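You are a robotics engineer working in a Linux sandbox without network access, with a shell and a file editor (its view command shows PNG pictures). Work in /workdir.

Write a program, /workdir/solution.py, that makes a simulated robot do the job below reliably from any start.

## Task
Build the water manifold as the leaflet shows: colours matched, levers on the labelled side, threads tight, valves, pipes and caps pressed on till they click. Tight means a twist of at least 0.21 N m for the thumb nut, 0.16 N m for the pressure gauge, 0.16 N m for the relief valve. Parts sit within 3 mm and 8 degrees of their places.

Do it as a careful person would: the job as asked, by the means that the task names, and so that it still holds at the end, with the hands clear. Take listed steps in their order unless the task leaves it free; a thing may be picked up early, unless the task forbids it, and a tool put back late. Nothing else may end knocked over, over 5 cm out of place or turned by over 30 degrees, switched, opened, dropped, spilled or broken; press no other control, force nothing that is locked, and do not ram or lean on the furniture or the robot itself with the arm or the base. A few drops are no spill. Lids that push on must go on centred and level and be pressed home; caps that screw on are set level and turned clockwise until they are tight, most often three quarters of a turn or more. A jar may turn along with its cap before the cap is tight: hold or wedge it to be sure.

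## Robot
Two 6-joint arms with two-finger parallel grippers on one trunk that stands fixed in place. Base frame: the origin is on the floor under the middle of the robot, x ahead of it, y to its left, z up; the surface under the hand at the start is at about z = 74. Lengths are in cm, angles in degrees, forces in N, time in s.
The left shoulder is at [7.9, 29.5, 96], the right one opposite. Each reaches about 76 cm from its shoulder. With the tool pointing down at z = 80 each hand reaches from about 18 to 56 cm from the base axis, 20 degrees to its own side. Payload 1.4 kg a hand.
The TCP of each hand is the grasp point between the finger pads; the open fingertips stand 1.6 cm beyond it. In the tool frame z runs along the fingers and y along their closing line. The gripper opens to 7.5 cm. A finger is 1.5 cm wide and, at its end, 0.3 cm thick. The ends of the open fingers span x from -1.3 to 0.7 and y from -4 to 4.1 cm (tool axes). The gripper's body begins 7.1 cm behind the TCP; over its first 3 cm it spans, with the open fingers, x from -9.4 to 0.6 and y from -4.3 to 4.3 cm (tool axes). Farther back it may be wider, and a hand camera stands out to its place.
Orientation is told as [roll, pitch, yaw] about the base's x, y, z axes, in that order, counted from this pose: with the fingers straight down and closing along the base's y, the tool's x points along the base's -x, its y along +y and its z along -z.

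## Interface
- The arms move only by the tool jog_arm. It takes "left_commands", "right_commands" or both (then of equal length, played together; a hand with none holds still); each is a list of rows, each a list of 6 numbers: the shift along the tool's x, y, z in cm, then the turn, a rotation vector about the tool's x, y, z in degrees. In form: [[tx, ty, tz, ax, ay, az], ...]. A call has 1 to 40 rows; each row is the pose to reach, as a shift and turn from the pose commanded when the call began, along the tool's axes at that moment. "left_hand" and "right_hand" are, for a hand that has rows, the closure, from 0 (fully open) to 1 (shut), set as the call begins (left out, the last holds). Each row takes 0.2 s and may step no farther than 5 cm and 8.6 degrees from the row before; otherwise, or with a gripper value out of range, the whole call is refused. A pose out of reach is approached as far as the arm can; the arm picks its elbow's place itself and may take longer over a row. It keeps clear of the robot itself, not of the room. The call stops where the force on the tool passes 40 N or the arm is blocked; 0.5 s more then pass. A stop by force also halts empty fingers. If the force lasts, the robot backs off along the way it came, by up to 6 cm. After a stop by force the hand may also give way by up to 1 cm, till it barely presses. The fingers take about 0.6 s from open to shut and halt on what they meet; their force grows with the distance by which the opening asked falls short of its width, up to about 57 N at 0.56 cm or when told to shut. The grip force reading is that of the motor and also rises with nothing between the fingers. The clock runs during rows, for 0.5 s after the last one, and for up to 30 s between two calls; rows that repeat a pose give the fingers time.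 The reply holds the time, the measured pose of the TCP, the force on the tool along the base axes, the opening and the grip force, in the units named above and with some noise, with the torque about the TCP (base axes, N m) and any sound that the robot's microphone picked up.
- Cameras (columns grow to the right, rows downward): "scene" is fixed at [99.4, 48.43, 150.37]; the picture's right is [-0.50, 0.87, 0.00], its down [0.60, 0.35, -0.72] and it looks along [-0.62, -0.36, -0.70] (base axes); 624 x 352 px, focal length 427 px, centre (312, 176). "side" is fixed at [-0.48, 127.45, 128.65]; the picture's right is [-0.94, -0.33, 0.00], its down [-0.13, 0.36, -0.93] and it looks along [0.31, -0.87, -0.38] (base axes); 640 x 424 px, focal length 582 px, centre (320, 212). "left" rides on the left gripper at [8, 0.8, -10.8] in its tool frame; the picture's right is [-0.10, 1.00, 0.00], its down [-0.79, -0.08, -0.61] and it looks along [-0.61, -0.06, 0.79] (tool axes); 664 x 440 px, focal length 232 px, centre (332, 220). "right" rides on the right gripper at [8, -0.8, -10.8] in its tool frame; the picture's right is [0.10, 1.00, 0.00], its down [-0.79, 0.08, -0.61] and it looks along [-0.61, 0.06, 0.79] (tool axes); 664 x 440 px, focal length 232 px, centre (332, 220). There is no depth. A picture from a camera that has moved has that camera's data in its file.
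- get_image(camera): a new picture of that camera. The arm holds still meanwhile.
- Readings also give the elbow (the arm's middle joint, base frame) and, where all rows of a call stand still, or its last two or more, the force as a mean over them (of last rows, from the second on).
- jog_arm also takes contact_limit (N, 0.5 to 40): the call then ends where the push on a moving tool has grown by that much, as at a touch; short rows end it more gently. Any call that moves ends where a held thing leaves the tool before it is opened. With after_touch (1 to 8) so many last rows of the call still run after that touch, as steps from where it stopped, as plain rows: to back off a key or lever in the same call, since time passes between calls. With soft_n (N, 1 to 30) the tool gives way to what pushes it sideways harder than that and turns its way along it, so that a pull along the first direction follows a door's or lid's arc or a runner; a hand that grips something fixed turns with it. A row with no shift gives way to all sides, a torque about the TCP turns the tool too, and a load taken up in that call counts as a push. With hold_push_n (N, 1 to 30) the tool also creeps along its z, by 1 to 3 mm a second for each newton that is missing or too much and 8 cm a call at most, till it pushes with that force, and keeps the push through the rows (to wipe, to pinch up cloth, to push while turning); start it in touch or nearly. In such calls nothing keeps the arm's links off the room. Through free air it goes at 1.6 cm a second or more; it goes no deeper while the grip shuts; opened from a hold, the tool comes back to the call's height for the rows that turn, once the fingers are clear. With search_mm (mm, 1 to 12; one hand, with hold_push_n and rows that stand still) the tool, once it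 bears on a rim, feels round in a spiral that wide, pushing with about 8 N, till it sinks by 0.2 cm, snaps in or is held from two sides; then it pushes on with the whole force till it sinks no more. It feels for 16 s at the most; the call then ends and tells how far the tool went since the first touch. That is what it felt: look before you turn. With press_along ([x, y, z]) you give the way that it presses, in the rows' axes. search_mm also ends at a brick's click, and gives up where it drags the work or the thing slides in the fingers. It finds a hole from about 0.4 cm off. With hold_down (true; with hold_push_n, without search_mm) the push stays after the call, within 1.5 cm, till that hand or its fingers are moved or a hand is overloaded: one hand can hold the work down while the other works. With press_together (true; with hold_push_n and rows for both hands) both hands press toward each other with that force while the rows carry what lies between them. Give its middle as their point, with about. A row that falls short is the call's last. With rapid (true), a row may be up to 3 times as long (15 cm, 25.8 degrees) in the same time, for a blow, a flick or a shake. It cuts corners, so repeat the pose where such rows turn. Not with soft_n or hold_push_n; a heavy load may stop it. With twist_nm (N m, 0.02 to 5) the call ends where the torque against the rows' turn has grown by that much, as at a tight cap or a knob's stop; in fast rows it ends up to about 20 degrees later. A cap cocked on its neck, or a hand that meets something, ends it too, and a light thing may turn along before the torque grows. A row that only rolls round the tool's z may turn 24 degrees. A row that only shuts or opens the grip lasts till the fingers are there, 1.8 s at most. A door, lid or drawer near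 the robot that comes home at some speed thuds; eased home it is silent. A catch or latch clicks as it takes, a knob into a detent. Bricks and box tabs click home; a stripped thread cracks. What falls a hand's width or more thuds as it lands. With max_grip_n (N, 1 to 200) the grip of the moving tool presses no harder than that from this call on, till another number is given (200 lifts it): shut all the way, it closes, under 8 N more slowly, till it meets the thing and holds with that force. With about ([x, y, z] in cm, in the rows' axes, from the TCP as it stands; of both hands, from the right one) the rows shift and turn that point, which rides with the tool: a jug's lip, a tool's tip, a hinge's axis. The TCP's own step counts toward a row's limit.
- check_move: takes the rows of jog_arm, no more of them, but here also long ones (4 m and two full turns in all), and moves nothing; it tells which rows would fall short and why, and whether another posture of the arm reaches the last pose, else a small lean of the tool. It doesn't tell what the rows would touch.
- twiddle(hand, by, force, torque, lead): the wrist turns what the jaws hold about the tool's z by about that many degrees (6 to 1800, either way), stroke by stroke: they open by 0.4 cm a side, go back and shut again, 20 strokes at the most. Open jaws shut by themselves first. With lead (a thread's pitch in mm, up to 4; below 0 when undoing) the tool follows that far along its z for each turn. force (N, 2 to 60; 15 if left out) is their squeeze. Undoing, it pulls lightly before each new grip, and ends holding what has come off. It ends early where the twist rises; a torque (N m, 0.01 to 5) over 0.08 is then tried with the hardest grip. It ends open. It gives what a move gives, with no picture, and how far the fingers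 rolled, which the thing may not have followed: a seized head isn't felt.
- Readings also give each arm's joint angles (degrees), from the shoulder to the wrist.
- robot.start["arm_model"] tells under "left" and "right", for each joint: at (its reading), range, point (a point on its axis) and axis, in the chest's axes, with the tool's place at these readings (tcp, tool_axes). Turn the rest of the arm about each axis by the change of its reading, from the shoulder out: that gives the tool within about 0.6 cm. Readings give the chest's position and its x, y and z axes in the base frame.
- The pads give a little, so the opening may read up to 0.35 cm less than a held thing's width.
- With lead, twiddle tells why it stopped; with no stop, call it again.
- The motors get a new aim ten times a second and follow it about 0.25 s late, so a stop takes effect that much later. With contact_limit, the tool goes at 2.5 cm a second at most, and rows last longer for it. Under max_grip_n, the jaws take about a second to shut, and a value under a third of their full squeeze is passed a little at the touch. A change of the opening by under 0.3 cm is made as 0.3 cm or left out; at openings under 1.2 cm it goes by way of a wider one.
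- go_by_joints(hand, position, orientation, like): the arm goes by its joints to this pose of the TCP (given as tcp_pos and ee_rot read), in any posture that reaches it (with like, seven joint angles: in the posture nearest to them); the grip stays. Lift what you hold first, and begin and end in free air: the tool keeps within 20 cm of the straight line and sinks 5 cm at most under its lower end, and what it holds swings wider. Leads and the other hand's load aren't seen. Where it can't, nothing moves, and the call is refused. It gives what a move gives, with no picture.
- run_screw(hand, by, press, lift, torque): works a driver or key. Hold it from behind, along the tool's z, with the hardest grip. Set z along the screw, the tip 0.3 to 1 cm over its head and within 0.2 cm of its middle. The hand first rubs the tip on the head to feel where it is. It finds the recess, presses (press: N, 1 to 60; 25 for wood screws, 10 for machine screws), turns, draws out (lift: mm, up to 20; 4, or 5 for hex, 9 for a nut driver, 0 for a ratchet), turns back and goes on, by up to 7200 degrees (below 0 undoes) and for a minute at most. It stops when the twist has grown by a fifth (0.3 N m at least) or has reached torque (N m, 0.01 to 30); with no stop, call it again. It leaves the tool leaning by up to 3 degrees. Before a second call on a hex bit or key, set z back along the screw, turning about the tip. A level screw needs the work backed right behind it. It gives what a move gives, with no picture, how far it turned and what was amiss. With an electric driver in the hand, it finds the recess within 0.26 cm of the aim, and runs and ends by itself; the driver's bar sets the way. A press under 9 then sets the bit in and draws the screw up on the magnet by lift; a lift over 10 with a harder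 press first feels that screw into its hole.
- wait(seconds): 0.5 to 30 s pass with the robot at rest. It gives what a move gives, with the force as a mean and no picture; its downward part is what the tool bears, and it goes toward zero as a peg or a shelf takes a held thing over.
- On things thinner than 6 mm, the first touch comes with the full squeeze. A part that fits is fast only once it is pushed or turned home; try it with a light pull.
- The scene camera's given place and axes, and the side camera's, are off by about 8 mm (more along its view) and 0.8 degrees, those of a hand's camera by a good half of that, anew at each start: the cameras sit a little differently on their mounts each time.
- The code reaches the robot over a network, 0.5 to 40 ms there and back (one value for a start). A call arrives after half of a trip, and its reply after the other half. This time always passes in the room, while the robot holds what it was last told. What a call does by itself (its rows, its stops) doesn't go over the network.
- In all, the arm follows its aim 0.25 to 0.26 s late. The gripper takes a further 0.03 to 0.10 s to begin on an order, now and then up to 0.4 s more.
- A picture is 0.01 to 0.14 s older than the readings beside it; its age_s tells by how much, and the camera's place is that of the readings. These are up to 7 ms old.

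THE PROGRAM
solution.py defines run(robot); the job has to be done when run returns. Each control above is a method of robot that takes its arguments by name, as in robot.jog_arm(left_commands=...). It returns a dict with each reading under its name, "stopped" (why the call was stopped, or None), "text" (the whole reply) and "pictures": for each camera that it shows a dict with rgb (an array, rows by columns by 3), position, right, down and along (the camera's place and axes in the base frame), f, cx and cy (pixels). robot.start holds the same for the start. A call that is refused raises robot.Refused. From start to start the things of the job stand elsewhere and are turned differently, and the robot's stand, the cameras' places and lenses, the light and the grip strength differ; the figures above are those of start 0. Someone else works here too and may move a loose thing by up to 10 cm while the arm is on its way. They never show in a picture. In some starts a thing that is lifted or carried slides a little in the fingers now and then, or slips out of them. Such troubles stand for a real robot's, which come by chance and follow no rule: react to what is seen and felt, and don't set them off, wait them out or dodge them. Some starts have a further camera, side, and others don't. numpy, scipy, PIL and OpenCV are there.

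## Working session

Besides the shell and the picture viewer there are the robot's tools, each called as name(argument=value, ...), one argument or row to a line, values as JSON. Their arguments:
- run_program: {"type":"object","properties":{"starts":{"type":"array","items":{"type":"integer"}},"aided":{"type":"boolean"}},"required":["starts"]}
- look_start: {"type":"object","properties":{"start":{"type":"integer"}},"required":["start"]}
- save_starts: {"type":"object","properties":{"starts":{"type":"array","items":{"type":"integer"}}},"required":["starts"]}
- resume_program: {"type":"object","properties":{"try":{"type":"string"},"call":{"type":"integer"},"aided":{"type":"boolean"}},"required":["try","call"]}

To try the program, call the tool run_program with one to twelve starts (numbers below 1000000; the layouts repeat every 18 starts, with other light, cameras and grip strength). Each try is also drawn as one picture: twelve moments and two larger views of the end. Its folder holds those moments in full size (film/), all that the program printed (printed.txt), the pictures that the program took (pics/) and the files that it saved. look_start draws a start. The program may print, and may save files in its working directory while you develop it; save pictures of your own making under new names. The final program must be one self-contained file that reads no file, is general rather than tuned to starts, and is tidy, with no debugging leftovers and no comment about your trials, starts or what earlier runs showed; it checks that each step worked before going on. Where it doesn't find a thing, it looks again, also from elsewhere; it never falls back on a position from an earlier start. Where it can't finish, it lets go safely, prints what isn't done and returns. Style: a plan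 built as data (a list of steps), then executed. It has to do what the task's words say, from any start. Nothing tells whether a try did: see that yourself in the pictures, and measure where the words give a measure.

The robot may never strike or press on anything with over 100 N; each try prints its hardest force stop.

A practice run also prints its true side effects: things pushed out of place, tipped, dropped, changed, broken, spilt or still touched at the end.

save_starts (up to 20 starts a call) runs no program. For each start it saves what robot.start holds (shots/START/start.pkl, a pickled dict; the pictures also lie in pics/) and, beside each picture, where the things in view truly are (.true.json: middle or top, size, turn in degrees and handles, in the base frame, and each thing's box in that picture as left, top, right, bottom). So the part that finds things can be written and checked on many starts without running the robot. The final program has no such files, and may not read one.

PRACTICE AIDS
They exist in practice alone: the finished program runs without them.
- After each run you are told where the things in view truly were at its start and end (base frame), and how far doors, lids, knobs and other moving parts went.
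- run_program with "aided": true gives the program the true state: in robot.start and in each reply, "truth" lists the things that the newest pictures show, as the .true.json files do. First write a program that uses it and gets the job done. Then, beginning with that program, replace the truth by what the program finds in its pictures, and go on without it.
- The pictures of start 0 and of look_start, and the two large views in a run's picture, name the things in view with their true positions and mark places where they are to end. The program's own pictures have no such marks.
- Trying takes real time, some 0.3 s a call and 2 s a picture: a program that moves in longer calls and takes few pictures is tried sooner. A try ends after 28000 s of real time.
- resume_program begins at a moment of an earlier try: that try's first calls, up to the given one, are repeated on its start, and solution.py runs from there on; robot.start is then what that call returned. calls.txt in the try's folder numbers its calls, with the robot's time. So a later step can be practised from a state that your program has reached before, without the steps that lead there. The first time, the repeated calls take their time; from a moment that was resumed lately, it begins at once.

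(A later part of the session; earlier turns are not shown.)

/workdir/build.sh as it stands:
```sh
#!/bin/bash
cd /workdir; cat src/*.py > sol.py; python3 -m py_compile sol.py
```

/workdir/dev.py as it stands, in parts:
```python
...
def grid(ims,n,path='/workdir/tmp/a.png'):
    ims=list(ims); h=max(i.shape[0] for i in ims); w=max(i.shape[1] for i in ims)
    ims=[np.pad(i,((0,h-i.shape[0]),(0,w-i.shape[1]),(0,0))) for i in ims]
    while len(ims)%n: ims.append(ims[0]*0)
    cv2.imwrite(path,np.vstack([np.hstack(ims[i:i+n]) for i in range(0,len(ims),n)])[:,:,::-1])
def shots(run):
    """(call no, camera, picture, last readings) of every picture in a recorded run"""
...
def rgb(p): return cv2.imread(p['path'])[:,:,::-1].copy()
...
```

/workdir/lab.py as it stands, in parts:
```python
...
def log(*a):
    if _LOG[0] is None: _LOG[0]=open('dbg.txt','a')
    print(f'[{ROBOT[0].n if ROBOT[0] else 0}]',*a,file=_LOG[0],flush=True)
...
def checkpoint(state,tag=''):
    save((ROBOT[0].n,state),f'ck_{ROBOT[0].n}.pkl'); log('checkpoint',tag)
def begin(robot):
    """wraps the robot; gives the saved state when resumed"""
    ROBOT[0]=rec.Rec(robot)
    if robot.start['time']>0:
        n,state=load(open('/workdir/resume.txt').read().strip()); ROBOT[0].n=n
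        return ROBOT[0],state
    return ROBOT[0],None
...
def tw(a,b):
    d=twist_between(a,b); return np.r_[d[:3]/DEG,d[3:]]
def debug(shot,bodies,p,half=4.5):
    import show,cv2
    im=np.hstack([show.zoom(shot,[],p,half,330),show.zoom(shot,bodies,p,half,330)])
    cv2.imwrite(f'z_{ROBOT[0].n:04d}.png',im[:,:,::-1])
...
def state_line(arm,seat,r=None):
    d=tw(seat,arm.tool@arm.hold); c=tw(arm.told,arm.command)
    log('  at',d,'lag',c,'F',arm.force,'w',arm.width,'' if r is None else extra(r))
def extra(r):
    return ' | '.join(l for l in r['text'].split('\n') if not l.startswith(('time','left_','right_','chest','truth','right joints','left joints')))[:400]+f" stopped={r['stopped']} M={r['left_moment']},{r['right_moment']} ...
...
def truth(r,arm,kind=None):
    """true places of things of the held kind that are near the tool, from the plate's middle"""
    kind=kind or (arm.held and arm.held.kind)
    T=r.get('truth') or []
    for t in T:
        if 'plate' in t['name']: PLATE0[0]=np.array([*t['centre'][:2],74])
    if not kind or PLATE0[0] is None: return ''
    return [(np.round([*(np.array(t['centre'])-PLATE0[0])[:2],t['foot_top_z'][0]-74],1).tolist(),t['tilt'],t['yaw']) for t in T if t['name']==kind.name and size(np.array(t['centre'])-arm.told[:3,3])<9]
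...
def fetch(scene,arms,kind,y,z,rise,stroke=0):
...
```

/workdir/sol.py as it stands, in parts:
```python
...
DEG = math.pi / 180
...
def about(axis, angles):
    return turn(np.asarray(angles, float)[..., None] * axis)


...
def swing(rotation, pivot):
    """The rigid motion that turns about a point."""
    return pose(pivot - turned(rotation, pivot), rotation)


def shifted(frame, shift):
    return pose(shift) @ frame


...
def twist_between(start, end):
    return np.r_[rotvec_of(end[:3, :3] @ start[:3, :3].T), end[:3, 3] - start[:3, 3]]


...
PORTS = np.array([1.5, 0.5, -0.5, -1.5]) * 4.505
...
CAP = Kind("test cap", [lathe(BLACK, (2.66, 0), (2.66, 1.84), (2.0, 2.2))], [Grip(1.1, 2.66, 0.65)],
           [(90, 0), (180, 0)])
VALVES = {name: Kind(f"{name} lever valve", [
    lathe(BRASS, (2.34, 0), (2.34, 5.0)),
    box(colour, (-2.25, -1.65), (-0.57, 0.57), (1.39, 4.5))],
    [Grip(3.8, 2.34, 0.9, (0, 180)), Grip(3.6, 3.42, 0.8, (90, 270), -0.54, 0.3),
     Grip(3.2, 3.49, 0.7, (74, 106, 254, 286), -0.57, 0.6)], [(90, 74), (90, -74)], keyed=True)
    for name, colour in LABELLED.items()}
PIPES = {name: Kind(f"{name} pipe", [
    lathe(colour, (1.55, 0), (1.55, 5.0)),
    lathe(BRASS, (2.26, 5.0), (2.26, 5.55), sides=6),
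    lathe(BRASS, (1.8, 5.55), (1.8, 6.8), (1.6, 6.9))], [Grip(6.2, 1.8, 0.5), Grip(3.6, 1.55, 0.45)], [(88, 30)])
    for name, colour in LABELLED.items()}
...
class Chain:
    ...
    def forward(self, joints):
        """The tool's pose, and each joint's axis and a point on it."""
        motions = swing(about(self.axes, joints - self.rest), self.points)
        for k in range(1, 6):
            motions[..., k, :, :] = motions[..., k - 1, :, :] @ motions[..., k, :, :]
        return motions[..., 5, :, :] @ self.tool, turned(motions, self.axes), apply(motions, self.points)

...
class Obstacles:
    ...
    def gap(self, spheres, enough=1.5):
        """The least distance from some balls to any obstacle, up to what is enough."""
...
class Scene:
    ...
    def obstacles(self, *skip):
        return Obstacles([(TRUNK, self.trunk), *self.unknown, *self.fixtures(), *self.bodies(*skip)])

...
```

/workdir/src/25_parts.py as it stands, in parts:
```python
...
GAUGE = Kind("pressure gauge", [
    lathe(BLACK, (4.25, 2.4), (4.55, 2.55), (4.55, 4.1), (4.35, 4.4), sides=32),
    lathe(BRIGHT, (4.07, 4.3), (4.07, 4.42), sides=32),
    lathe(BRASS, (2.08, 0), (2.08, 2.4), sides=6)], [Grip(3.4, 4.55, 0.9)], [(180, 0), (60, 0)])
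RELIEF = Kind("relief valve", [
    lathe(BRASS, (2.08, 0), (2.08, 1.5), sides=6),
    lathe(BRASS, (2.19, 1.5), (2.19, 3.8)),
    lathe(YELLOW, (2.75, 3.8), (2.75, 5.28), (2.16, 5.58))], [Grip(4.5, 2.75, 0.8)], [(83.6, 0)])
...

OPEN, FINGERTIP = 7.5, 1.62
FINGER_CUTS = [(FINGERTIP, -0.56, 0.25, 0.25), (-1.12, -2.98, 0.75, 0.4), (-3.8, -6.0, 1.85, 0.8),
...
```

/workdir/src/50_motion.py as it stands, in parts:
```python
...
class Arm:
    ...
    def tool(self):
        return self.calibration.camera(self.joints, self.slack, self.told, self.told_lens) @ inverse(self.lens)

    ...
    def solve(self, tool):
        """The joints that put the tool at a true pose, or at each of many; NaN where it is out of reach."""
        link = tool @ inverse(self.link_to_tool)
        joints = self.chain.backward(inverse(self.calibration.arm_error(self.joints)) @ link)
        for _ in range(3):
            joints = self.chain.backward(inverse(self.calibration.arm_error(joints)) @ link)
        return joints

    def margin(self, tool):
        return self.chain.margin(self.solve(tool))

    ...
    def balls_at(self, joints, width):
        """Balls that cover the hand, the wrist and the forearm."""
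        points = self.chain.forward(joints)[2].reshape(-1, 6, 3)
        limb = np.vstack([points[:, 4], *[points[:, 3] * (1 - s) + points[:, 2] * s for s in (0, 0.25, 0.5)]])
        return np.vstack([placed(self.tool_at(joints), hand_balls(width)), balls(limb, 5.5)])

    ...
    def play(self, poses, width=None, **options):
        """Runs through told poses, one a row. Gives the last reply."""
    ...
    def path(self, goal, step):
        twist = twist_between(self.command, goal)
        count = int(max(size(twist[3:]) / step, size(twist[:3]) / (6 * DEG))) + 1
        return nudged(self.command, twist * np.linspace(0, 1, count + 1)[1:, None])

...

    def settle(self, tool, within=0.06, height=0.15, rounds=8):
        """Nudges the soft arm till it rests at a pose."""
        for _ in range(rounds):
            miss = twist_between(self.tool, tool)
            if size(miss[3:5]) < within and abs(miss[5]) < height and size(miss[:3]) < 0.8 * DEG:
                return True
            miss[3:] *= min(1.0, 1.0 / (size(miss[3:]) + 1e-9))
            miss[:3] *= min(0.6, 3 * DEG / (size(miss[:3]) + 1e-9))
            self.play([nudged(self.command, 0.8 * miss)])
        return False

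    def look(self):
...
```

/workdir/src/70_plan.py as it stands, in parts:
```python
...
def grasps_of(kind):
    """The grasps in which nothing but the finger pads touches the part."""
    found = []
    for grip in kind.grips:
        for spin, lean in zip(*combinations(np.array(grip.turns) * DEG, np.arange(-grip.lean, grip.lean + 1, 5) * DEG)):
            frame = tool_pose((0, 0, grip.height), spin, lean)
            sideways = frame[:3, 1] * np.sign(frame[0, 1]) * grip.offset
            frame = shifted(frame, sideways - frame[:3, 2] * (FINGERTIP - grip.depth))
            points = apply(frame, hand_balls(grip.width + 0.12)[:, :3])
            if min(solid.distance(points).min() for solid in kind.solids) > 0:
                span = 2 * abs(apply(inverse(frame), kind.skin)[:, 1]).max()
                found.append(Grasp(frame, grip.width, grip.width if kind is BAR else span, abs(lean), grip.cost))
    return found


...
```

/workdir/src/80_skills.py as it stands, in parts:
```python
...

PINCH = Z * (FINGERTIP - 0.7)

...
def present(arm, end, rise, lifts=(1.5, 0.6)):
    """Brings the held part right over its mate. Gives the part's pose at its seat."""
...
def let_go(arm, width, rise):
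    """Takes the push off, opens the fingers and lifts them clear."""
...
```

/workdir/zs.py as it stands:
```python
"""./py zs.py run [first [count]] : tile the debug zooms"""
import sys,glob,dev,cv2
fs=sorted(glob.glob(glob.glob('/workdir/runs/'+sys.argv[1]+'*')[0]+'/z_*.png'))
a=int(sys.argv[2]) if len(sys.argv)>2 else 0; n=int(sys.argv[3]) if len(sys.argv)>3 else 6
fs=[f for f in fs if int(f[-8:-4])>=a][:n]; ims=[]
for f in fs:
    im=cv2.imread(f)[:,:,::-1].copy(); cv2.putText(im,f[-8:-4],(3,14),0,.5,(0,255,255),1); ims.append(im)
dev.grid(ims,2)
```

View /workdir/tmp/a.png

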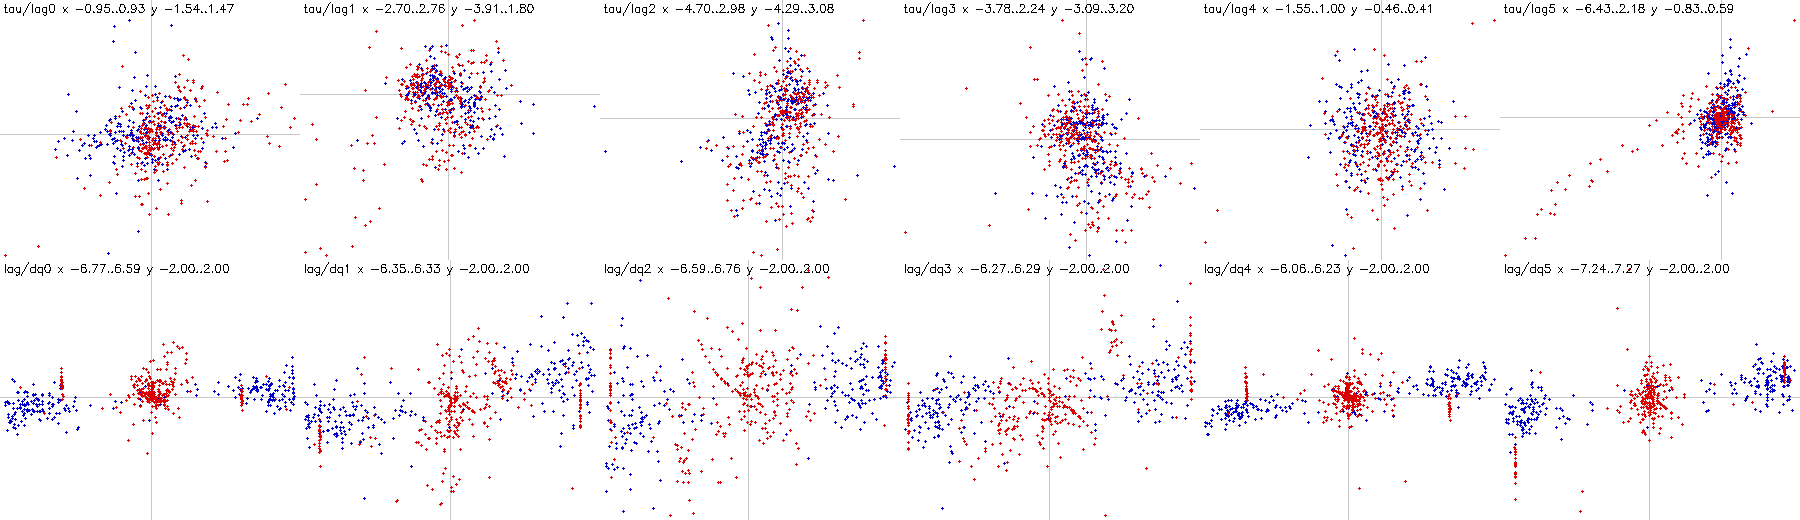

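```bash
cd /workdir; ./py - <<'E'
import re
s=open('src/70_plan.py').read()
s=s.replace("frame = shifted(frame, sideways - frame[:3, 2] * (FINGERTIP - grip.depth))","frame = shifted(frame, sideways - frame[:3, 2] * (FINGERTIP - grip.depth) - frame[:3, 0] * PAD_MIDDLE)")
open('src/70_plan.py','w').write(s)
s=open('src/25_parts.py').read()
s=s.replace("OPEN, FINGERTIP = 7.5, 1.62","OPEN, FINGERTIP, PAD_MIDDLE = 7.5, 1.62, -0.25")
open('src/25_parts.py','w').write(s)
s=open('src/80_skills.py').read()
s=s.replace("PINCH = Z * (FINGERTIP - 0.7)","PINCH = np.array([PAD_MIDDLE, 0, FINGERTIP - 0.7])")
open('src/80_skills.py','w').write(s)
s=open('src/50_motion.py').read()
s=s.replace("rounds=8","rounds=14")
open('src/50_motion.py','w').write(s)
E
./build.sh; echo /workdir/runs/018_start0/ck_419.pkl > resume.txt
cat >> lab.py <<'E'
def descend(arm,seat,n):
    for k in range(n):
        miss=twist_between(arm.tool@arm.hold,seat)
        r=arm.play([shifted(arm.command,[*np.clip(miss[3:5],-.2,.2),-.3])]); state_line(arm,seat,r)
def xscrew(scene,arm,seat,width,test=0):
    centre=(arm.tool@arm.hold)[:3,3]; T0=arm.tool; dz=0; ob=scene.obstacles(arm.held); kind=arm.held.kind
    ok=[a for a in range(-150,1,5) if arm.margin(T:=swing(about(Z,a*DEG),centre)@arm.tool)>3*DEG and ob.gap(arm.balls_at(arm.solve(T),width))>.3]
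    lo=0
    while lo-5 in ok: lo-=5
    log('lo',lo)
    def rows(a,b,z):
        n=int(abs(a-b)/7.6)+1
        g=np.array([shifted(swing(about(Z,x*DEG),centre)@T0,Z*z) for x in np.linspace(a,b,n+1)[1:]])
        return list(arm.chain.forward(arm.solve(g))[0])
    total=0
    for stroke in range(30):
        r=arm.play([arm.command]*2+rows(0,lo,dz),0.0,twist_nm=.25); total+=-tw(T0,arm.tool)[2]; log(round(total)); state_line(arm,seat,r)
        if r['stopped'] or arm.width<1: break
        dz-=.1*(-lo)/360
        r=arm.play([arm.command]*2+rows(lo,0,dz),width)
    a=tw(T0,arm.tool)[2]
    sh=arm.look(); debug(sh,[(kind.solids,seat)],seat[:3,3])
    if a<lo/2 and test: arm.play([arm.command]*2+rows(a,0,dz),width); arm.play([arm.command]*2,0.); a=0
    for k in range(test):
        if a-3<lo-5: break
        r=arm.play(rows(a,a-3,dz)); a-=3
        log(round(a,1),tw(T0,arm.tool),r[arm.side+'_moment'],arm.force,arm.width,extra(r)[:-75])
E
cat > solution.py <<'E'
import sys; sys.path.insert(0,'/workdir')
from lab import *
def run(robot):
    robot,state=begin(robot)
    try:
        scene,arms,c,seat,T0,dz=state; arm=c.arm
        p=arm.held; p.frame,p.fitted=c.end,True
        let_go(arm,3.6,5); checkpoint((scene,arms))
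        p,c=fetch(scene,arms,GAUGE,11.28,5.8,1.2,4); arm=c.arm
        seat=present(arm,c.end,1.2); descend(arm,seat,7)
        xscrew(scene,arm,seat,5.5,22)
        p.frame,p.fitted=c.end,True
        let_go(arm,5.6,5); checkpoint((scene,arms))
        p,c=fetch(scene,arms,RELIEF,-11.28,5.8,1.2,4); arm=c.arm
        seat=present(arm,c.end,1.2); descend(arm,seat,7)
        xscrew(scene,arm,seat,3.7,22)
        p.frame,p.fitted=c.end,True
        let_go(arm,3.7,5); checkpoint((scene,arms))
    except Exception: log(traceback.format_exc())
E

```

```text
(no output)
```

resume_program(
  try="018_start0",
  call=419,
  aided=true,
)

```text
start 0: the program ran to its end; ended at 835 s after 183 calls; force stops 0; side effects: none; picture: runs/023_start0/film.png
truly, at the start (base frame, cm): mounting plate middle [45.5, 4.0, 76.7], turned -90.0 degrees; manifold bar middle [28.7, 3.0, 76.1], turned -82.0 degrees; spacer sleeve middle [34.3, 53.0, 75.1], turned -124.0 degrees; spacer sleeve middle [39.8, 52.7, 75.1], turned 149.0 degrees; thumb nut middle [31.5, 46.4, 75.2], turned -84.0 degrees; thumb nut middle [29.4, 37.6, 75.2], turned 178.0 degrees; blue lever valve middle [56.5, 39.4, 75.0], turned -8.0 degrees; blue pipe middle [48.5, -25.7, 77.8], turned -90.0 degrees; test cap middle [41.0, -20.1, 75.5], turned -90.0 degrees; red lever valve middle [42.7, 43.4, 75.4], turned 85.0 degrees; red pipe middle [45.1, -47.8, 74.9], turned -139.0 degrees; test cap middle [41.0, -25.7, 75.5], turned -90.0 degrees; white lever valve middle [47.5, 28.1, 76.9], turned -90.0 degrees; white pipe middle [48.5, -20.1, 77.8], turned -90.0 degrees; test cap middle [41.0, -31.3, 75.5], turned -90.0 degrees; green lever valve middle [44.7, 38.4, 75.4], turned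 -9.0 degrees
truly, at the end (base frame, cm): mounting plate middle [40.7, 6.0, 76.7], turned -114.0 degrees; manifold bar middle [39.6, 6.5, 79.2], turned -114.0 degrees; spacer sleeve middle [46.9, 19.8, 76.0], turned 64.0 degrees; thumb nut middle [31.5, 46.4, 75.2], turned -84.0 degrees; thumb nut middle [47.0, 19.9, 78.3], turned -134.0 degrees; blue lever valve middle [56.5, 39.4, 75.0], turned -8.0 degrees; blue pipe middle [48.5, -25.7, 77.8], turned -90.0 degrees; test cap middle [41.0, -20.1, 75.5], turned -90.0 degrees; red lever valve middle [42.7, 43.4, 75.4], turned 85.0 degrees; red pipe middle [45.1, -47.8, 74.9], turned -139.0 degrees; test cap middle [41.0, -25.7, 75.5], turned -90.0 degrees; white lever valve middle [47.5, 28.1, 76.9], turned -90.0 degrees; white pipe middle [48.5, -20.1, 77.8], turned -90.0 degrees; test cap middle [41.0, -31.3, 75.5], turned -90.0 degrees; green lever valve middle [44.7, 38.4, 75.4], turned -9.0 degrees; green pipe middle [48.5, -31.3, 77.8], turned -90.0 degrees
```

```bash
cd /workdir; cut -c1-260 runs/023_start0/dbg.txt| sed 's/,\[[^]]*\]$//; s/stopped=None//';  ./py zs.py 023 0 8
```

```text
[421]   open 3.6 [ 2.4  0.1 -0.1]
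[422] checkpoint 
[422] pressure gauge left True 29.999999999999996
[426] track True 0.6878432035446167 0.6914893617021277 [-0.03 -0.03  0.    0.22  0.32 -0.3 ] 6.360981185525636
[432] track True 0.646683194568676 0.41333333333333333 [ 0.07 -0.04 -0.   -0.11 -0.13  0.03]
[433] down [ 0.46  0.18 -0.02 -0.14  0.2  -1.02] [-0.1  0.5  0.1]
[435] settle True [ 0.39  0.12 -0.03  0.05 -0.05  0.06]
[436] shut 4.48 4.55 [ 0.06 -0.1  -0.01  0.09 -0.09  0.1 ]
[439] held 101 0.6392405063291139 [-0.64  1.27  0.44  0.09  0.07 -0.  ] [-0.64  1.27  0.44 -0.07  0.07 -0.03] 4.48
[443] held 71 0.45222929936305734 [-0.09  0.47  0.33  0.03  0.02 -0.02] 4.48
[443] mount 363 0.6183986371379898 [ 0.22 -1.11  0.11 -0.07 -0.04  0.02] [0.01 0.01 0.01]
[450] settle True [-0.04  0.04 -0.03  0.    0.05 -0.07]
[452] held 66 0.4177215189873418 [ 0.   -0.14  0.17 -0.01  0.01  0.01] 4.48
[452] mount 374 0.6285714285714286 [ 0.24 -1.    0.13 -0.06 -0.02  0.08] [0.01 0.01 0.01]
[452] settle True [-0.2   0.28  0.19  0.03  0.04  0.03]
[453]   at [ 0.06 -0.5  -0.22  0.08 -0.09  1.73] lag [-0.33 -0.99 -0.76  0.21 -0.01  0.31] F [ 0.7 -0.2 -0.7] w 4.48   M=[0.02, -0.02, 0.04]
[454]   at [ 0.07 -0.6  -0.28 -0.01 -0.01  1.44] lag [-0.34 -0.89 -0.76  0.21 -0.05  0.3 ] F [ 1.4 -1.3  0.3] w 4.48   M=[0.03, 0.08, 0.0]
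[455]   at [ 0.02 -0.81 -0.24  0.07 -0.02  1.26] lag [-0.27 -0.68 -0.8   0.16 -0.03  0.19] F [0.5 0.4 0. ] w 4.48   M=[0.0, 0.02, 0.02]
[456]   at [ 0.03 -0.91 -0.17  0.05  0.01  1.18] lag [-0.28 -0.58 -0.8   0.13  0.01 -0.03] F [-1.  -0.3  3.5] w 4.48   M=[0.06, 0.09, 0.03]
[457]   at [ 0.03 -0.91 -0.17  0.05  0.01  1.17] lag [-0.28 -0.58 -0.8   0.08  0.   -0.32] F [ 0.2 -1.1  5.3] w 4.48   M=[-0.03, 0.07, 0.05]
[458]   at [-0.12 -1.03 -0.35 -0.01 -0.    0.64] lag [-0.12 -0.47 -0.69  0.08 -0.06 -0.09] F [-2.  -0.1  2.4] w 4.48   M=[0.08, 0.06, 0.03]
[459]   at [-0.11 -1.13 -0.32  0.    0.01  0.64] lag [-0.13 -0.37 -0.69  0.1  -0.05 -0.39] F [-1.4 -1.1  4. ] w 4.48   M=[0.0, 0.19, 0.04]
[459] lo -125
[460] 124
[460]   at [  -1.16   -1.05 -124.59    0.04   -0.11    0.59] lag [ 0.35  0.3  -0.86 -0.04  0.04  0.06] F [-6.1 -1.  -1.2] w 4.48   M=[0.22, -0.03, 0.1]
[462] 248
[462]   at [  -1.72   -0.67 -123.61   -0.01   -0.12    0.68] lag [ 0.26 -0.24 -1.84 -0.01  0.05 -0.07] F [-4.6 -0.7 -0.4] w 4.5   M=[0.33, 0.33, 0.14]
[464] 371
[464]   at [  -1.85   -0.9  -123.85   -0.04   -0.18    0.53] lag [ 0.47 -0.27 -1.59  0.02  0.09  0.05] F [-6.2 -0.5  0. ] w 4.48   M=[0.34, 0.33, 0.1]
[466] 494
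[466]   at [  -2.07   -0.8  -123.36   -0.07   -0.21    0.68] lag [ 0.48 -0.46 -2.08  0.04  0.12 -0.14] F [-4.6 -1.7 -0.4] w 4.5   M=[0.26, 0.39, 0.14]
[468] 618
[468]   at [  -1.66   -0.76 -123.85   -0.01   -0.11    0.5 ] lag [ 0.3  -0.16 -1.59 -0.01  0.04  0.01] F [-7.3 -0.9 -0.5] w 4.48   M=[0.34, 0.23, 0.16]
[470] 741
[470]   at [  -1.88   -0.66 -123.46   -0.05   -0.15    0.55] lag [ 0.3  -0.36 -1.98  0.03  0.07 -0.07] F [-5.9 -0.3 -0.4] w 4.5   M=[0.34, 0.28, 0.1]
[472] 864
[472]   at [  -1.62   -0.6  -123.91   -0.04   -0.15    0.44] lag [ 0.17 -0.19 -1.54  0.02  0.08  0.  ] F [-7.  -0.3 -0.2] w 4.48   M=[0.3, 0.16, 0.13]
[474] 988
[474]   at [  -1.96   -0.34 -123.42   -0.06   -0.09    0.41] lag [ 0.09 -0.53 -2.02  0.02  0.02 -0.  ] F [-4.5 -1.6 -0.1] w 4.52   M=[0.29, 0.43, 0.13]
[476] 1079
[476]   at [ -1.37  -1.07 -91.78   0.13  -0.19   0.44] lag [0. 0. 0. 0. 0. 0.] F [4.6 0.1 1.4] w 4.5 stopped in row 16 (left hand): the torque grew by the amount asked; the commanded pose is now the measured one stopped=stopped in row 16 (left hand): the torqu
[481] -3 [-0.84 -0.01 -0.59  0.01 -0.01 -0.18] [0.02, -0.03, 0.31] [-1.2 -0.9  0.4] 4.52 
[482] -6 [-0.82  0.06 -3.24  0.01 -0.   -0.19] [-0.12, 0.18, 0.33] [-2.6  0.3  1.6] 4.52 
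[483] -9 [-0.71  0.03 -6.24  0.    0.09 -0.18] [0.07, 0.26, 0.35] [ 4.6 -4.   0.6] 4.52 
[484] -12 [-0.73 -0.09 -7.34 -0.02  0.1  -0.19] [0.52, 0.46, 0.95] [ 4.2 -5.6  1.3] 4.52 
[485] -15 [ -0.22   0.08 -10.55  -0.11   0.16  -0.24] [0.43, 0.39, 0.83] [ 3.2 -5.2  1.9] 4.48 
[486] -18 [ -0.19   0.33 -12.89  -0.19   0.22  -0.23] [0.57, -0.05, 1.13] [-0.7 -5.2  0.4] 4.48 
[487] -21 [ -0.47   0.39 -14.66  -0.17   0.25  -0.25] [0.72, 0.15, 1.29] [-1.7 -4.9  1.7] 4.46 
[488] -24 [ -0.85   0.45 -17.37  -0.13   0.28  -0.22] [0.52, 0.07, 1.17] [-1.7 -2.5 -0.6] 4.48 
[489] -27 [ -0.88   0.61 -19.36  -0.16   0.44  -0.23] [0.67, 0.05, 1.58] [-3.  -5.2  3.1] 4.48 
[490] -30 [ -0.83   0.84 -22.69  -0.17   0.64  -0.24] [0.61, -0.02, 1.41] [-2.5 -5.   2.2] 4.48 
[491] -33 [ -0.75   1.07 -25.22  -0.19   0.79  -0.24] [0.58, 0.02, 1.46] [-3.8 -3.4  2.4] 4.48 
[492] -36 [ -0.47   1.48 -28.13  -0.19   0.92  -0.19] [0.27, 0.27, 1.19] [ 2.4 -4.2  2.2] 4.48 
[493] -39 [ -0.46   1.63 -30.02  -0.23   1.    -0.24] [0.48, -0.02, 1.57] [-4.6 -3.2  2.2] 4.5 
[494] -42 [ -0.34   1.83 -33.14  -0.21   1.17  -0.23] [0.55, -0.03, 1.6] [-4.  -3.2  0.7] 4.52 
[495] -45 [ -0.11   1.96 -37.9   -0.26   1.33  -0.2 ] [0.37, 0.08, 1.1] [-3.5 -1.4  1.2] 4.52 
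[496] -48 [  0.07   2.31 -39.03  -0.26   1.37  -0.19] [0.48, 0.06, 1.52] [-1.2 -3.8  2.4] 4.52 
[497] -51 [  0.21   2.68 -42.49  -0.2    1.58  -0.24] [0.61, -0.35, 1.59] [-8.7 -1.7  1.7] 4.52 
[498] -54 [  0.39   3.05 -45.85  -0.19   1.74  -0.2 ] [0.71, -0.3, 1.68] [-9.4 -1.5  1.5] 4.52 
[499] -57 [  0.44   2.95 -49.12  -0.12   1.69  -0.2 ] [0.44, -0.03, 1.41] [-4.5 -1.9  0.2] 4.52 
[500] -60 [  0.84   2.9  -53.41  -0.19   1.73  -0.22] [0.4, -0.41, 1.19] [-9.4  0.5  2.3] 4.52 
[501] -63 [  1.08   2.89 -57.51  -0.2    1.89  -0.22] [0.25, -0.11, 0.7] [-4.5  0.6  2.8] 4.48 
[502] -66 [  1.15   3.44 -60.52  -0.17   2.02  -0.2 ] [0.46, -0.42, 1.01] [-7.2  0.1  2.2] 4.46 
[504]   open 5.56 [1.5 0.6 0.5]
[505] checkpoint 
[505] relief valve right False 85.0
[509] track True 0.8082366489710318 0.7887323943661971 [ 0.    0.01 -1.76 -0.12 -1.06  0.05] 4.542992545196367
[513] track True 0.8999467249022846 0.7673611111111112 [ 0.01 -0.01 -0.15  0.13 -0.02 -0.24]
[514] down [-0.1   0.15 -0.3   0.01  0.01 -0.16] [ 0.  -0.6  1. ]
[516] settle True [ 0.    0.04  0.08  0.01  0.01 -0.03]
[517] shut 2.68 2.75 [ 0.1   0.04  0.25 -0.01  0.02 -0.03]
[520] held 98 0.6950354609929078 [ 0.28 -1.14  0.36  0.    0.02  0.04] [ 0.28 -1.1   0.36  0.01  0.02  0.06] 2.68
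[524]   lower [-0.4   0.52  0.13 -0.24 -0.04 -0.06] [ 0.19  0.09 -0.3 ] [-0.4 -1.6  4.1]
[525]   lower [-0.4   0.52  0.21 -0.23 -0.04 -0.06] [ 0.1   0.03 -0.44] [-0.4  0.   3.8]
[527]   open 4.36 [-1.9 -0.9  1.8]
[528] relief valve right True 45.0
[531] track True 0.719245742138074 0.7058823529411765 [ 0.01 -0.01  5.05 -0.38 -0.14  0.02] 4.542992545196367
[535] track True 0.7623356087762576 0.6209677419354839 [ 0.   -0.   -0.25 -0.02 -0.01 -0.07]
[536] down [ 0.4  -0.1  -0.47  0.03  0.09 -0.23] [-1.9 -3.2  3.6]
[546] settle True [ 0.4   0.28 -0.14 -0.02  0.01 -0.06]
[547] shut 2.66 2.75 [-0.38  1.14 -0.49 -0.34 -0.28 -0.01]
[550] held 73 0.5934959349593496 [ 0.07  1.67  0.   -0.02 -0.03  0.32] [ 0.07  1.33  0.   -0.02 -0.03  0.36] 2.66
[554] held 78 0.639344262295082 [ 0.1   0.22  0.66  0.07  0.03 -0.08] 2.64
[554] mount 31 0.10264900662251655 [ 0.14  0.24  0.56 -0.33  0.38  0.29] [0.16 0.8  0.3 ]
[559] settle True [-0.01 -0.24  0.12 -0.01 -0.03 -0.  ]
[561] held 82 0.6666666666666666 [ 0.02 -0.67  0.55 -0.01  0.02 -0.02] 2.64
[561] mount 31 0.10689655172413794 [ 0.3   0.05  0.47 -0.19  0.3   0.25] [1.05 0.74 0.35]
[563] settle True [-0.32  0.1  -0.05  0.01 -0.04 -0.12]
[564]   at [ 0.32 -0.1   0.02  0.06  0.09  1.78] lag [ 0.54 -1.24  0.15  0.32  0.12  0.3 ] F [-0.4  0.3 -0.7] w 2.64   M=[-0.01, -0.04, -0.01]
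[565]   at [ 0.43 -0.31  0.07  0.09  0.11  1.61] lag [ 0.43 -1.03  0.2   0.22  0.07  0.17] F [ 4.2  0.7 -1.4] w 2.64   M=[-0.03, -0.01, 0.0]
[566]   at [ 0.32 -0.33  0.16 -0.02  0.03  1.28] lag [ 0.55 -1.02  0.18  0.22  0.07  0.21] F [ 3.7  2.2 -1.4] w 2.64   M=[0.0, 0.0, -0.01]
[567]   at [ 0.38 -0.43  0.17 -0.01  0.04  0.85] lag [ 0.5  -0.91  0.15  0.25  0.03  0.34] F [ 4.1  0.8 -0.6] w 2.64   M=[-0.02, -0.04, -0.03]
[568]   at [ 0.2  -0.34  0.19  0.02 -0.01  0.56] lag [ 0.67 -1.01  0.15  0.22  0.03  0.33] F [ 0.2  1.1 -0.2] w 2.64   M=[0.02, 0.01, -0.01]
[569]   at [ 0.2  -0.34  0.13  0.1   0.01  0.34] lag [ 0.67 -1.01  0.15  0.15 -0.01  0.25] F [ 0.   0.1 -0.3] w 2.64   M=[0.04, -0.05, -0.03]
[570]   at [ 0.26 -0.45  0.17  0.03 -0.02  0.06] lag [ 0.62 -0.9   0.03  0.17 -0.05  0.24] F [ 5.8  0.9 -0.8] w 2.64   M=[0.02, -0.04, 0.02]
[570] lo -120
[571] 120
[571]   at [  -0.31   -0.28 -119.59    0.15    0.02   -0.18] lag [-0.2  -0.09 -0.35 -0.08 -0.09  0.23] F [-5.7 -5.7 -1.2] w 2.64   M=[0.03, 0.02, 0.0]
[573] 239
[573]   at [  -0.05   -0.86 -119.56    0.4    -0.1     0.19] lag [ 0.14  0.33 -0.37 -0.29  0.02 -0.17] F [-5.6 -8.1  0. ] w 0.0   M=[-0.01, 0.01, -0.03]
[578] -3 [-0.2   0.12 -2.79  0.19 -0.04 -0.1 ] [-0.09, 0.06, 0.01] [ 3.7  0.4 -1.8] 0.0 
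[579] -6 [-0.27  0.07 -5.58  0.05  0.01 -0.29] [0.1, -0.08, 0.09] [-1.5 -0.9 -2.1] 0.0 
[580] -9 [-0.1   0.03 -8.71  0.1   0.06 -0.21] [0.05, -0.08, 0.07] [-3.  -2.2  0.4] 0.0 
[581] -12 [ -0.22   0.08 -11.72   0.02   0.06  -0.17] [-0.02, 0.06, 0.08] [ 4.6  2.  -1.3] 0.0 
[582] -15 [ -0.25   0.08 -14.44  -0.05   0.23  -0.24] [-0.01, 0.02, 0.04] [1.4 0.7 0.1] 0.0 
[583] -18 [ -0.23  -0.04 -17.32  -0.11   0.21  -0.26] [0.01, 0.03, 0.05] [ 1.9  0.3 -0.1] 0.0 
[584] -21 [ -0.05   0.21 -20.67  -0.12   0.24  -0.23] [0.01, 0.0, 0.08] [ 6.   1.1 -1.4] 0.0 
[585] -24 [ -0.16  -0.08 -23.57  -0.03   0.25  -0.26] [-0.04, 0.07, 0.12] [2.7 1.4 1.7] 0.0 
[586] -27 [ -0.54   0.1  -26.65  -0.16   0.38  -0.27] [0.02, 0.01, 0.04] [ 1.4 -0.4 -0.8] 0.0 
[587] -30 [  0.01   0.25 -29.46  -0.06   0.4   -0.19] [-0.02, 0.03, 0.08] [ 1.8 -0.1  0.2] 0.0 
[588] -33 [  0.1    0.01 -32.64  -0.16   0.46  -0.19] [-0.09, 0.08, 0.06] [ 5.8  3.4 -1.1] 0.0 
[589] -36 [ -0.16   0.14 -35.43  -0.32   0.46  -0.31] [-0.05, 0.07, 0.1] [ 5.5  2.5 -1. ] 0.0 
[590] -39 [ -0.07  -0.11 -38.71  -0.32   0.45  -0.29] [0.02, -0.04, 0.13] [ 0.6  0.1 -1.1] 0.0 
[591] -42 [ -0.11  -0.19 -41.49  -0.35   0.55  -0.11] [-0.05, 0.13, 0.05] [2.6 0.9 1.1] 0.0 
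[592] -45 [ -0.22  -0.21 -44.58  -0.48   0.58  -0.09] [-0.03, -0.06, 0.08] [-1.6 -1.4 -0.4] 0.0 
[593] -48 [  0.35   0.05 -47.54  -0.39   0.67   0.18] [0.02, -0.06, 0.05] [-0.5 -1.2  0.1] 0.0 
[594] -51 [  0.04  -0.25 -50.39  -0.33   0.68   0.14] [0.06, 0.01, 0.06] [-4.1 -3.9  0.9] 0.0 
[595] -54 [  0.01  -0.23 -53.61  -0.41   0.72   0.07] [0.06, -0.06, 0.09] [-3.9 -4.2 -0.4] 0.0 
[596] -57 [  0.33  -0.34 -56.6   -0.32   0.8    0.05] [0.05, -0.02, 0.04] [-1.5 -1.8  0. ] 0.0 
[597] -60 [  0.54  -0.3  -59.6   -0.23   0.89   0.1 ] [-0.01, 0.06, 0.03] [ 2.5  0.5 -0.5] 0.0 
[598] -63 [  0.38  -0.12 -62.4   -0.25   0.89   0.13] [-0.03, 0.07, 0.08] [-0.5 -0.7 -0.2] 0.0 
[599] -66 [  0.44  -0.06 -65.46  -0.31   0.96   0.07] [0.02, -0.01, 0.04] [-1.8 -1.5  0.5] 0.0 
[601]   open 3.7 [-1.3 -0.8  0.5]
[602] checkpoint 
```

```bash
cd /workdir
./py -c "
import dev,glob,cv2
ims=[cv2.imread(f)[:,:,::-1] for f in sorted(glob.glob('runs/023_start0/z_*.png'))]
S=[s for s in dev.shots('runs/023_start0') if s[0] in (509,520,531,535,550)]
print([s[0] for s in S])
dev.grid(ims[1:3]+[dev.rgb(s[2])[:330,:660] for s in S[:4]],2)
"
```

```text
[509, 520, 531, 535, 550]
```

View /workdir/tmp/a.png

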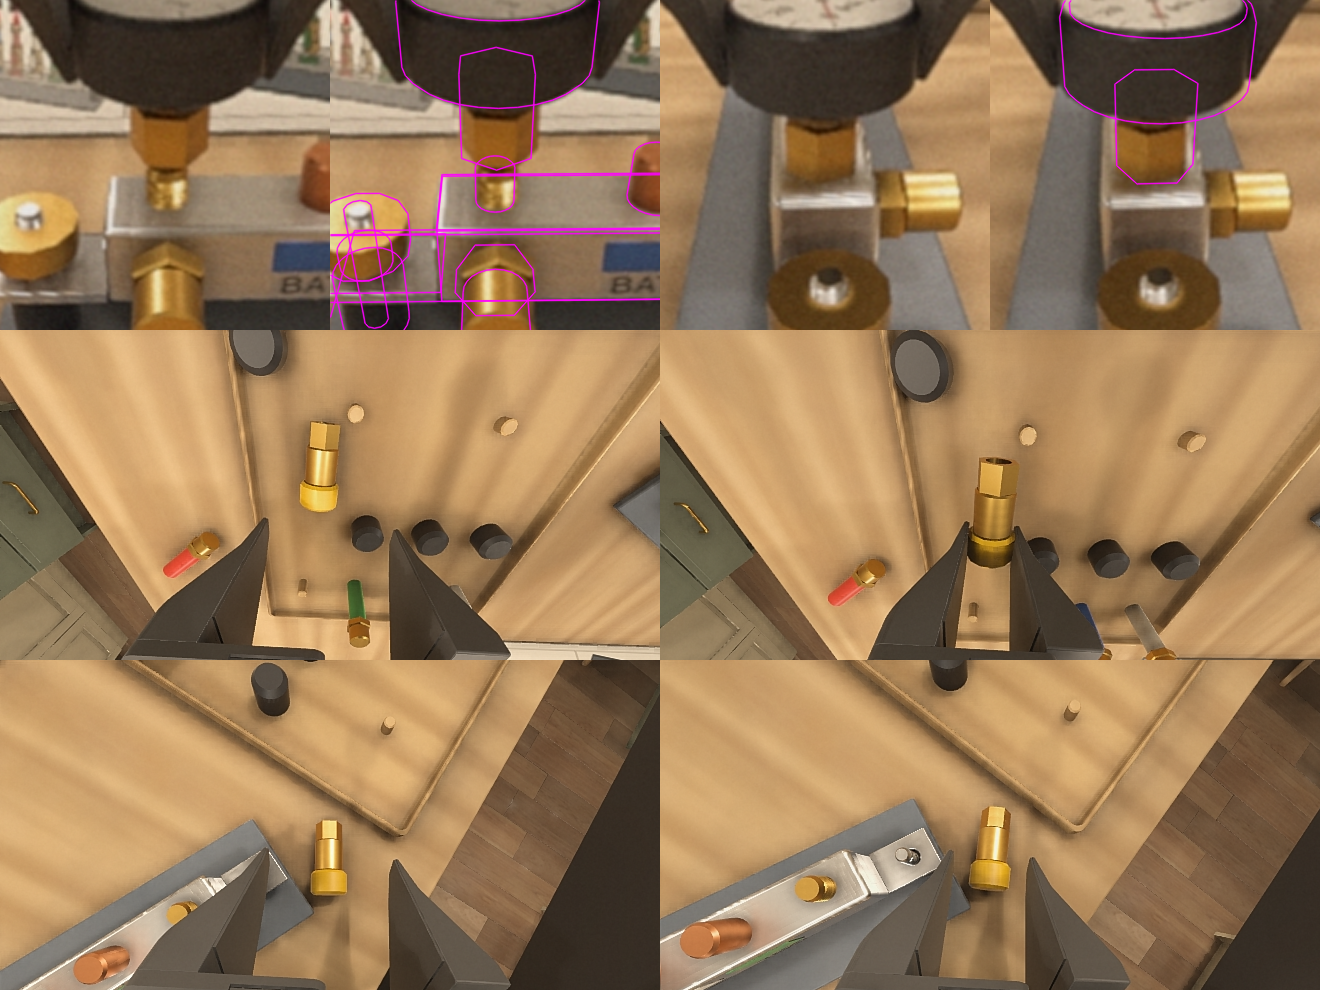

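```bash
cd /workdir; cat >> lab.py <<'E'
def xpress(arm,seat,n=26,step=.4):
    for k in range(n):
        miss=twist_between(arm.tool@arm.hold,seat)
        lag=tw(arm.told,arm.command)
        r=arm.play([shifted(arm.command,[*(np.clip(miss[3:5],-.2,.2) if lag[5]>-1 else (0,0)),-step])]); state_line(arm,seat,r); log('     ',truth(r,arm))
        if 'click' in r['text'] or r['stopped'] or arm.force[2]>34: log(r['text'][-200:]); break
    sh=arm.look(); debug(sh,[(arm.held.kind.solids,arm.tool@arm.hold)],seat[:3,3]+Z*2)
    arm.play(arm.path(arm.told,1.0)); state_line(arm,seat)
E
cat > solution.py <<'E'
import sys; sys.path.insert(0,'/workdir')
from lab import *
def run(robot):
    robot,state=begin(robot)
    try:
        scene,arms,c,seat,T0,dz=state; arm=c.arm
        p=arm.held; p.frame,p.fitted=c.end,True
        let_go(arm,3.6,5)
        for kind,z,rise in ((VALVES['white'],5.8,1.5),(PIPES['white'],9.2,1.6),(CAP,14.75,1.35)):
            p,c=fetch(scene,arms,kind,PORTS[2],z,rise); arm=c.arm
            seat=present(arm,c.end,rise); xpress(arm,seat)
            p.frame,p.fitted=shifted(c.end,Z*((arm.tool@arm.hold)[2,3]-seat[2,3])),True
            let_go(arm,c.grasp.span+1,5); checkpoint((scene,arms))
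    except Exception: log(traceback.format_exc())
E

```

```text
(no output)
```

resume_program(
  try="018_start0",
  call=419,
  aided=true,
)

```text
start 0: the program ran to its end; ended at 707 s after 137 calls; force stops 0; side effects: none; picture: runs/024_start0/film.png
truly, at the start (base frame, cm): mounting plate middle [45.5, 4.0, 76.7], turned -90.0 degrees; manifold bar middle [28.7, 3.0, 76.1], turned -82.0 degrees; spacer sleeve middle [34.3, 53.0, 75.1], turned -124.0 degrees; spacer sleeve middle [39.8, 52.7, 75.1], turned 149.0 degrees; thumb nut middle [31.5, 46.4, 75.2], turned -84.0 degrees; thumb nut middle [29.4, 37.6, 75.2], turned 178.0 degrees; blue lever valve middle [56.5, 39.4, 75.0], turned -8.0 degrees; blue pipe middle [48.5, -25.7, 77.8], turned -90.0 degrees; test cap middle [41.0, -20.1, 75.5], turned -90.0 degrees; red lever valve middle [42.7, 43.4, 75.4], turned 85.0 degrees; red pipe middle [45.1, -47.8, 74.9], turned -139.0 degrees; test cap middle [41.0, -25.7, 75.5], turned -90.0 degrees; white lever valve middle [47.5, 28.1, 76.9], turned -90.0 degrees; white pipe middle [48.5, -20.1, 77.8], turned -90.0 degrees; test cap middle [41.0, -31.3, 75.5], turned -90.0 degrees; green lever valve middle [44.7, 38.4, 75.4], turned -9.0 degrees
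truly, at the end (base frame, cm): mounting plate middle [45.6, 4.0, 76.7], turned -90.0 degrees; manifold bar middle [44.4, 3.9, 79.2], turned -90.0 degrees; spacer sleeve middle [45.6, -11.2, 76.0], turned 149.0 degrees; spacer sleeve middle [45.6, 19.1, 76.0], turned 88.0 degrees; thumb nut middle [31.5, 46.4, 75.2], turned -84.0 degrees; thumb nut middle [45.6, 19.2, 78.3], turned -109.0 degrees; blue lever valve middle [56.5, 39.4, 75.0], turned -8.0 degrees; blue pipe middle [48.5, -25.7, 77.8], turned -90.0 degrees; test cap middle [38.0, -20.8, 75.5], turned -88.0 degrees; red lever valve middle [42.7, 43.5, 75.5], turned 85.0 degrees; red pipe middle [45.1, -47.8, 74.9], turned -139.0 degrees; test cap middle [41.0, -25.7, 75.5], turned -90.0 degrees; white lever valve middle [45.2, 1.8, 82.5], turned -90.0 degrees; white pipe middle [46.0, 1.9, 86.9], turned -91.0 degrees; test cap middle [41.0, -31.3, 75.5], turned -90.0 degrees; green lever valve middle [44.7, 38.4, 75.5], turned -9.0 degrees
```

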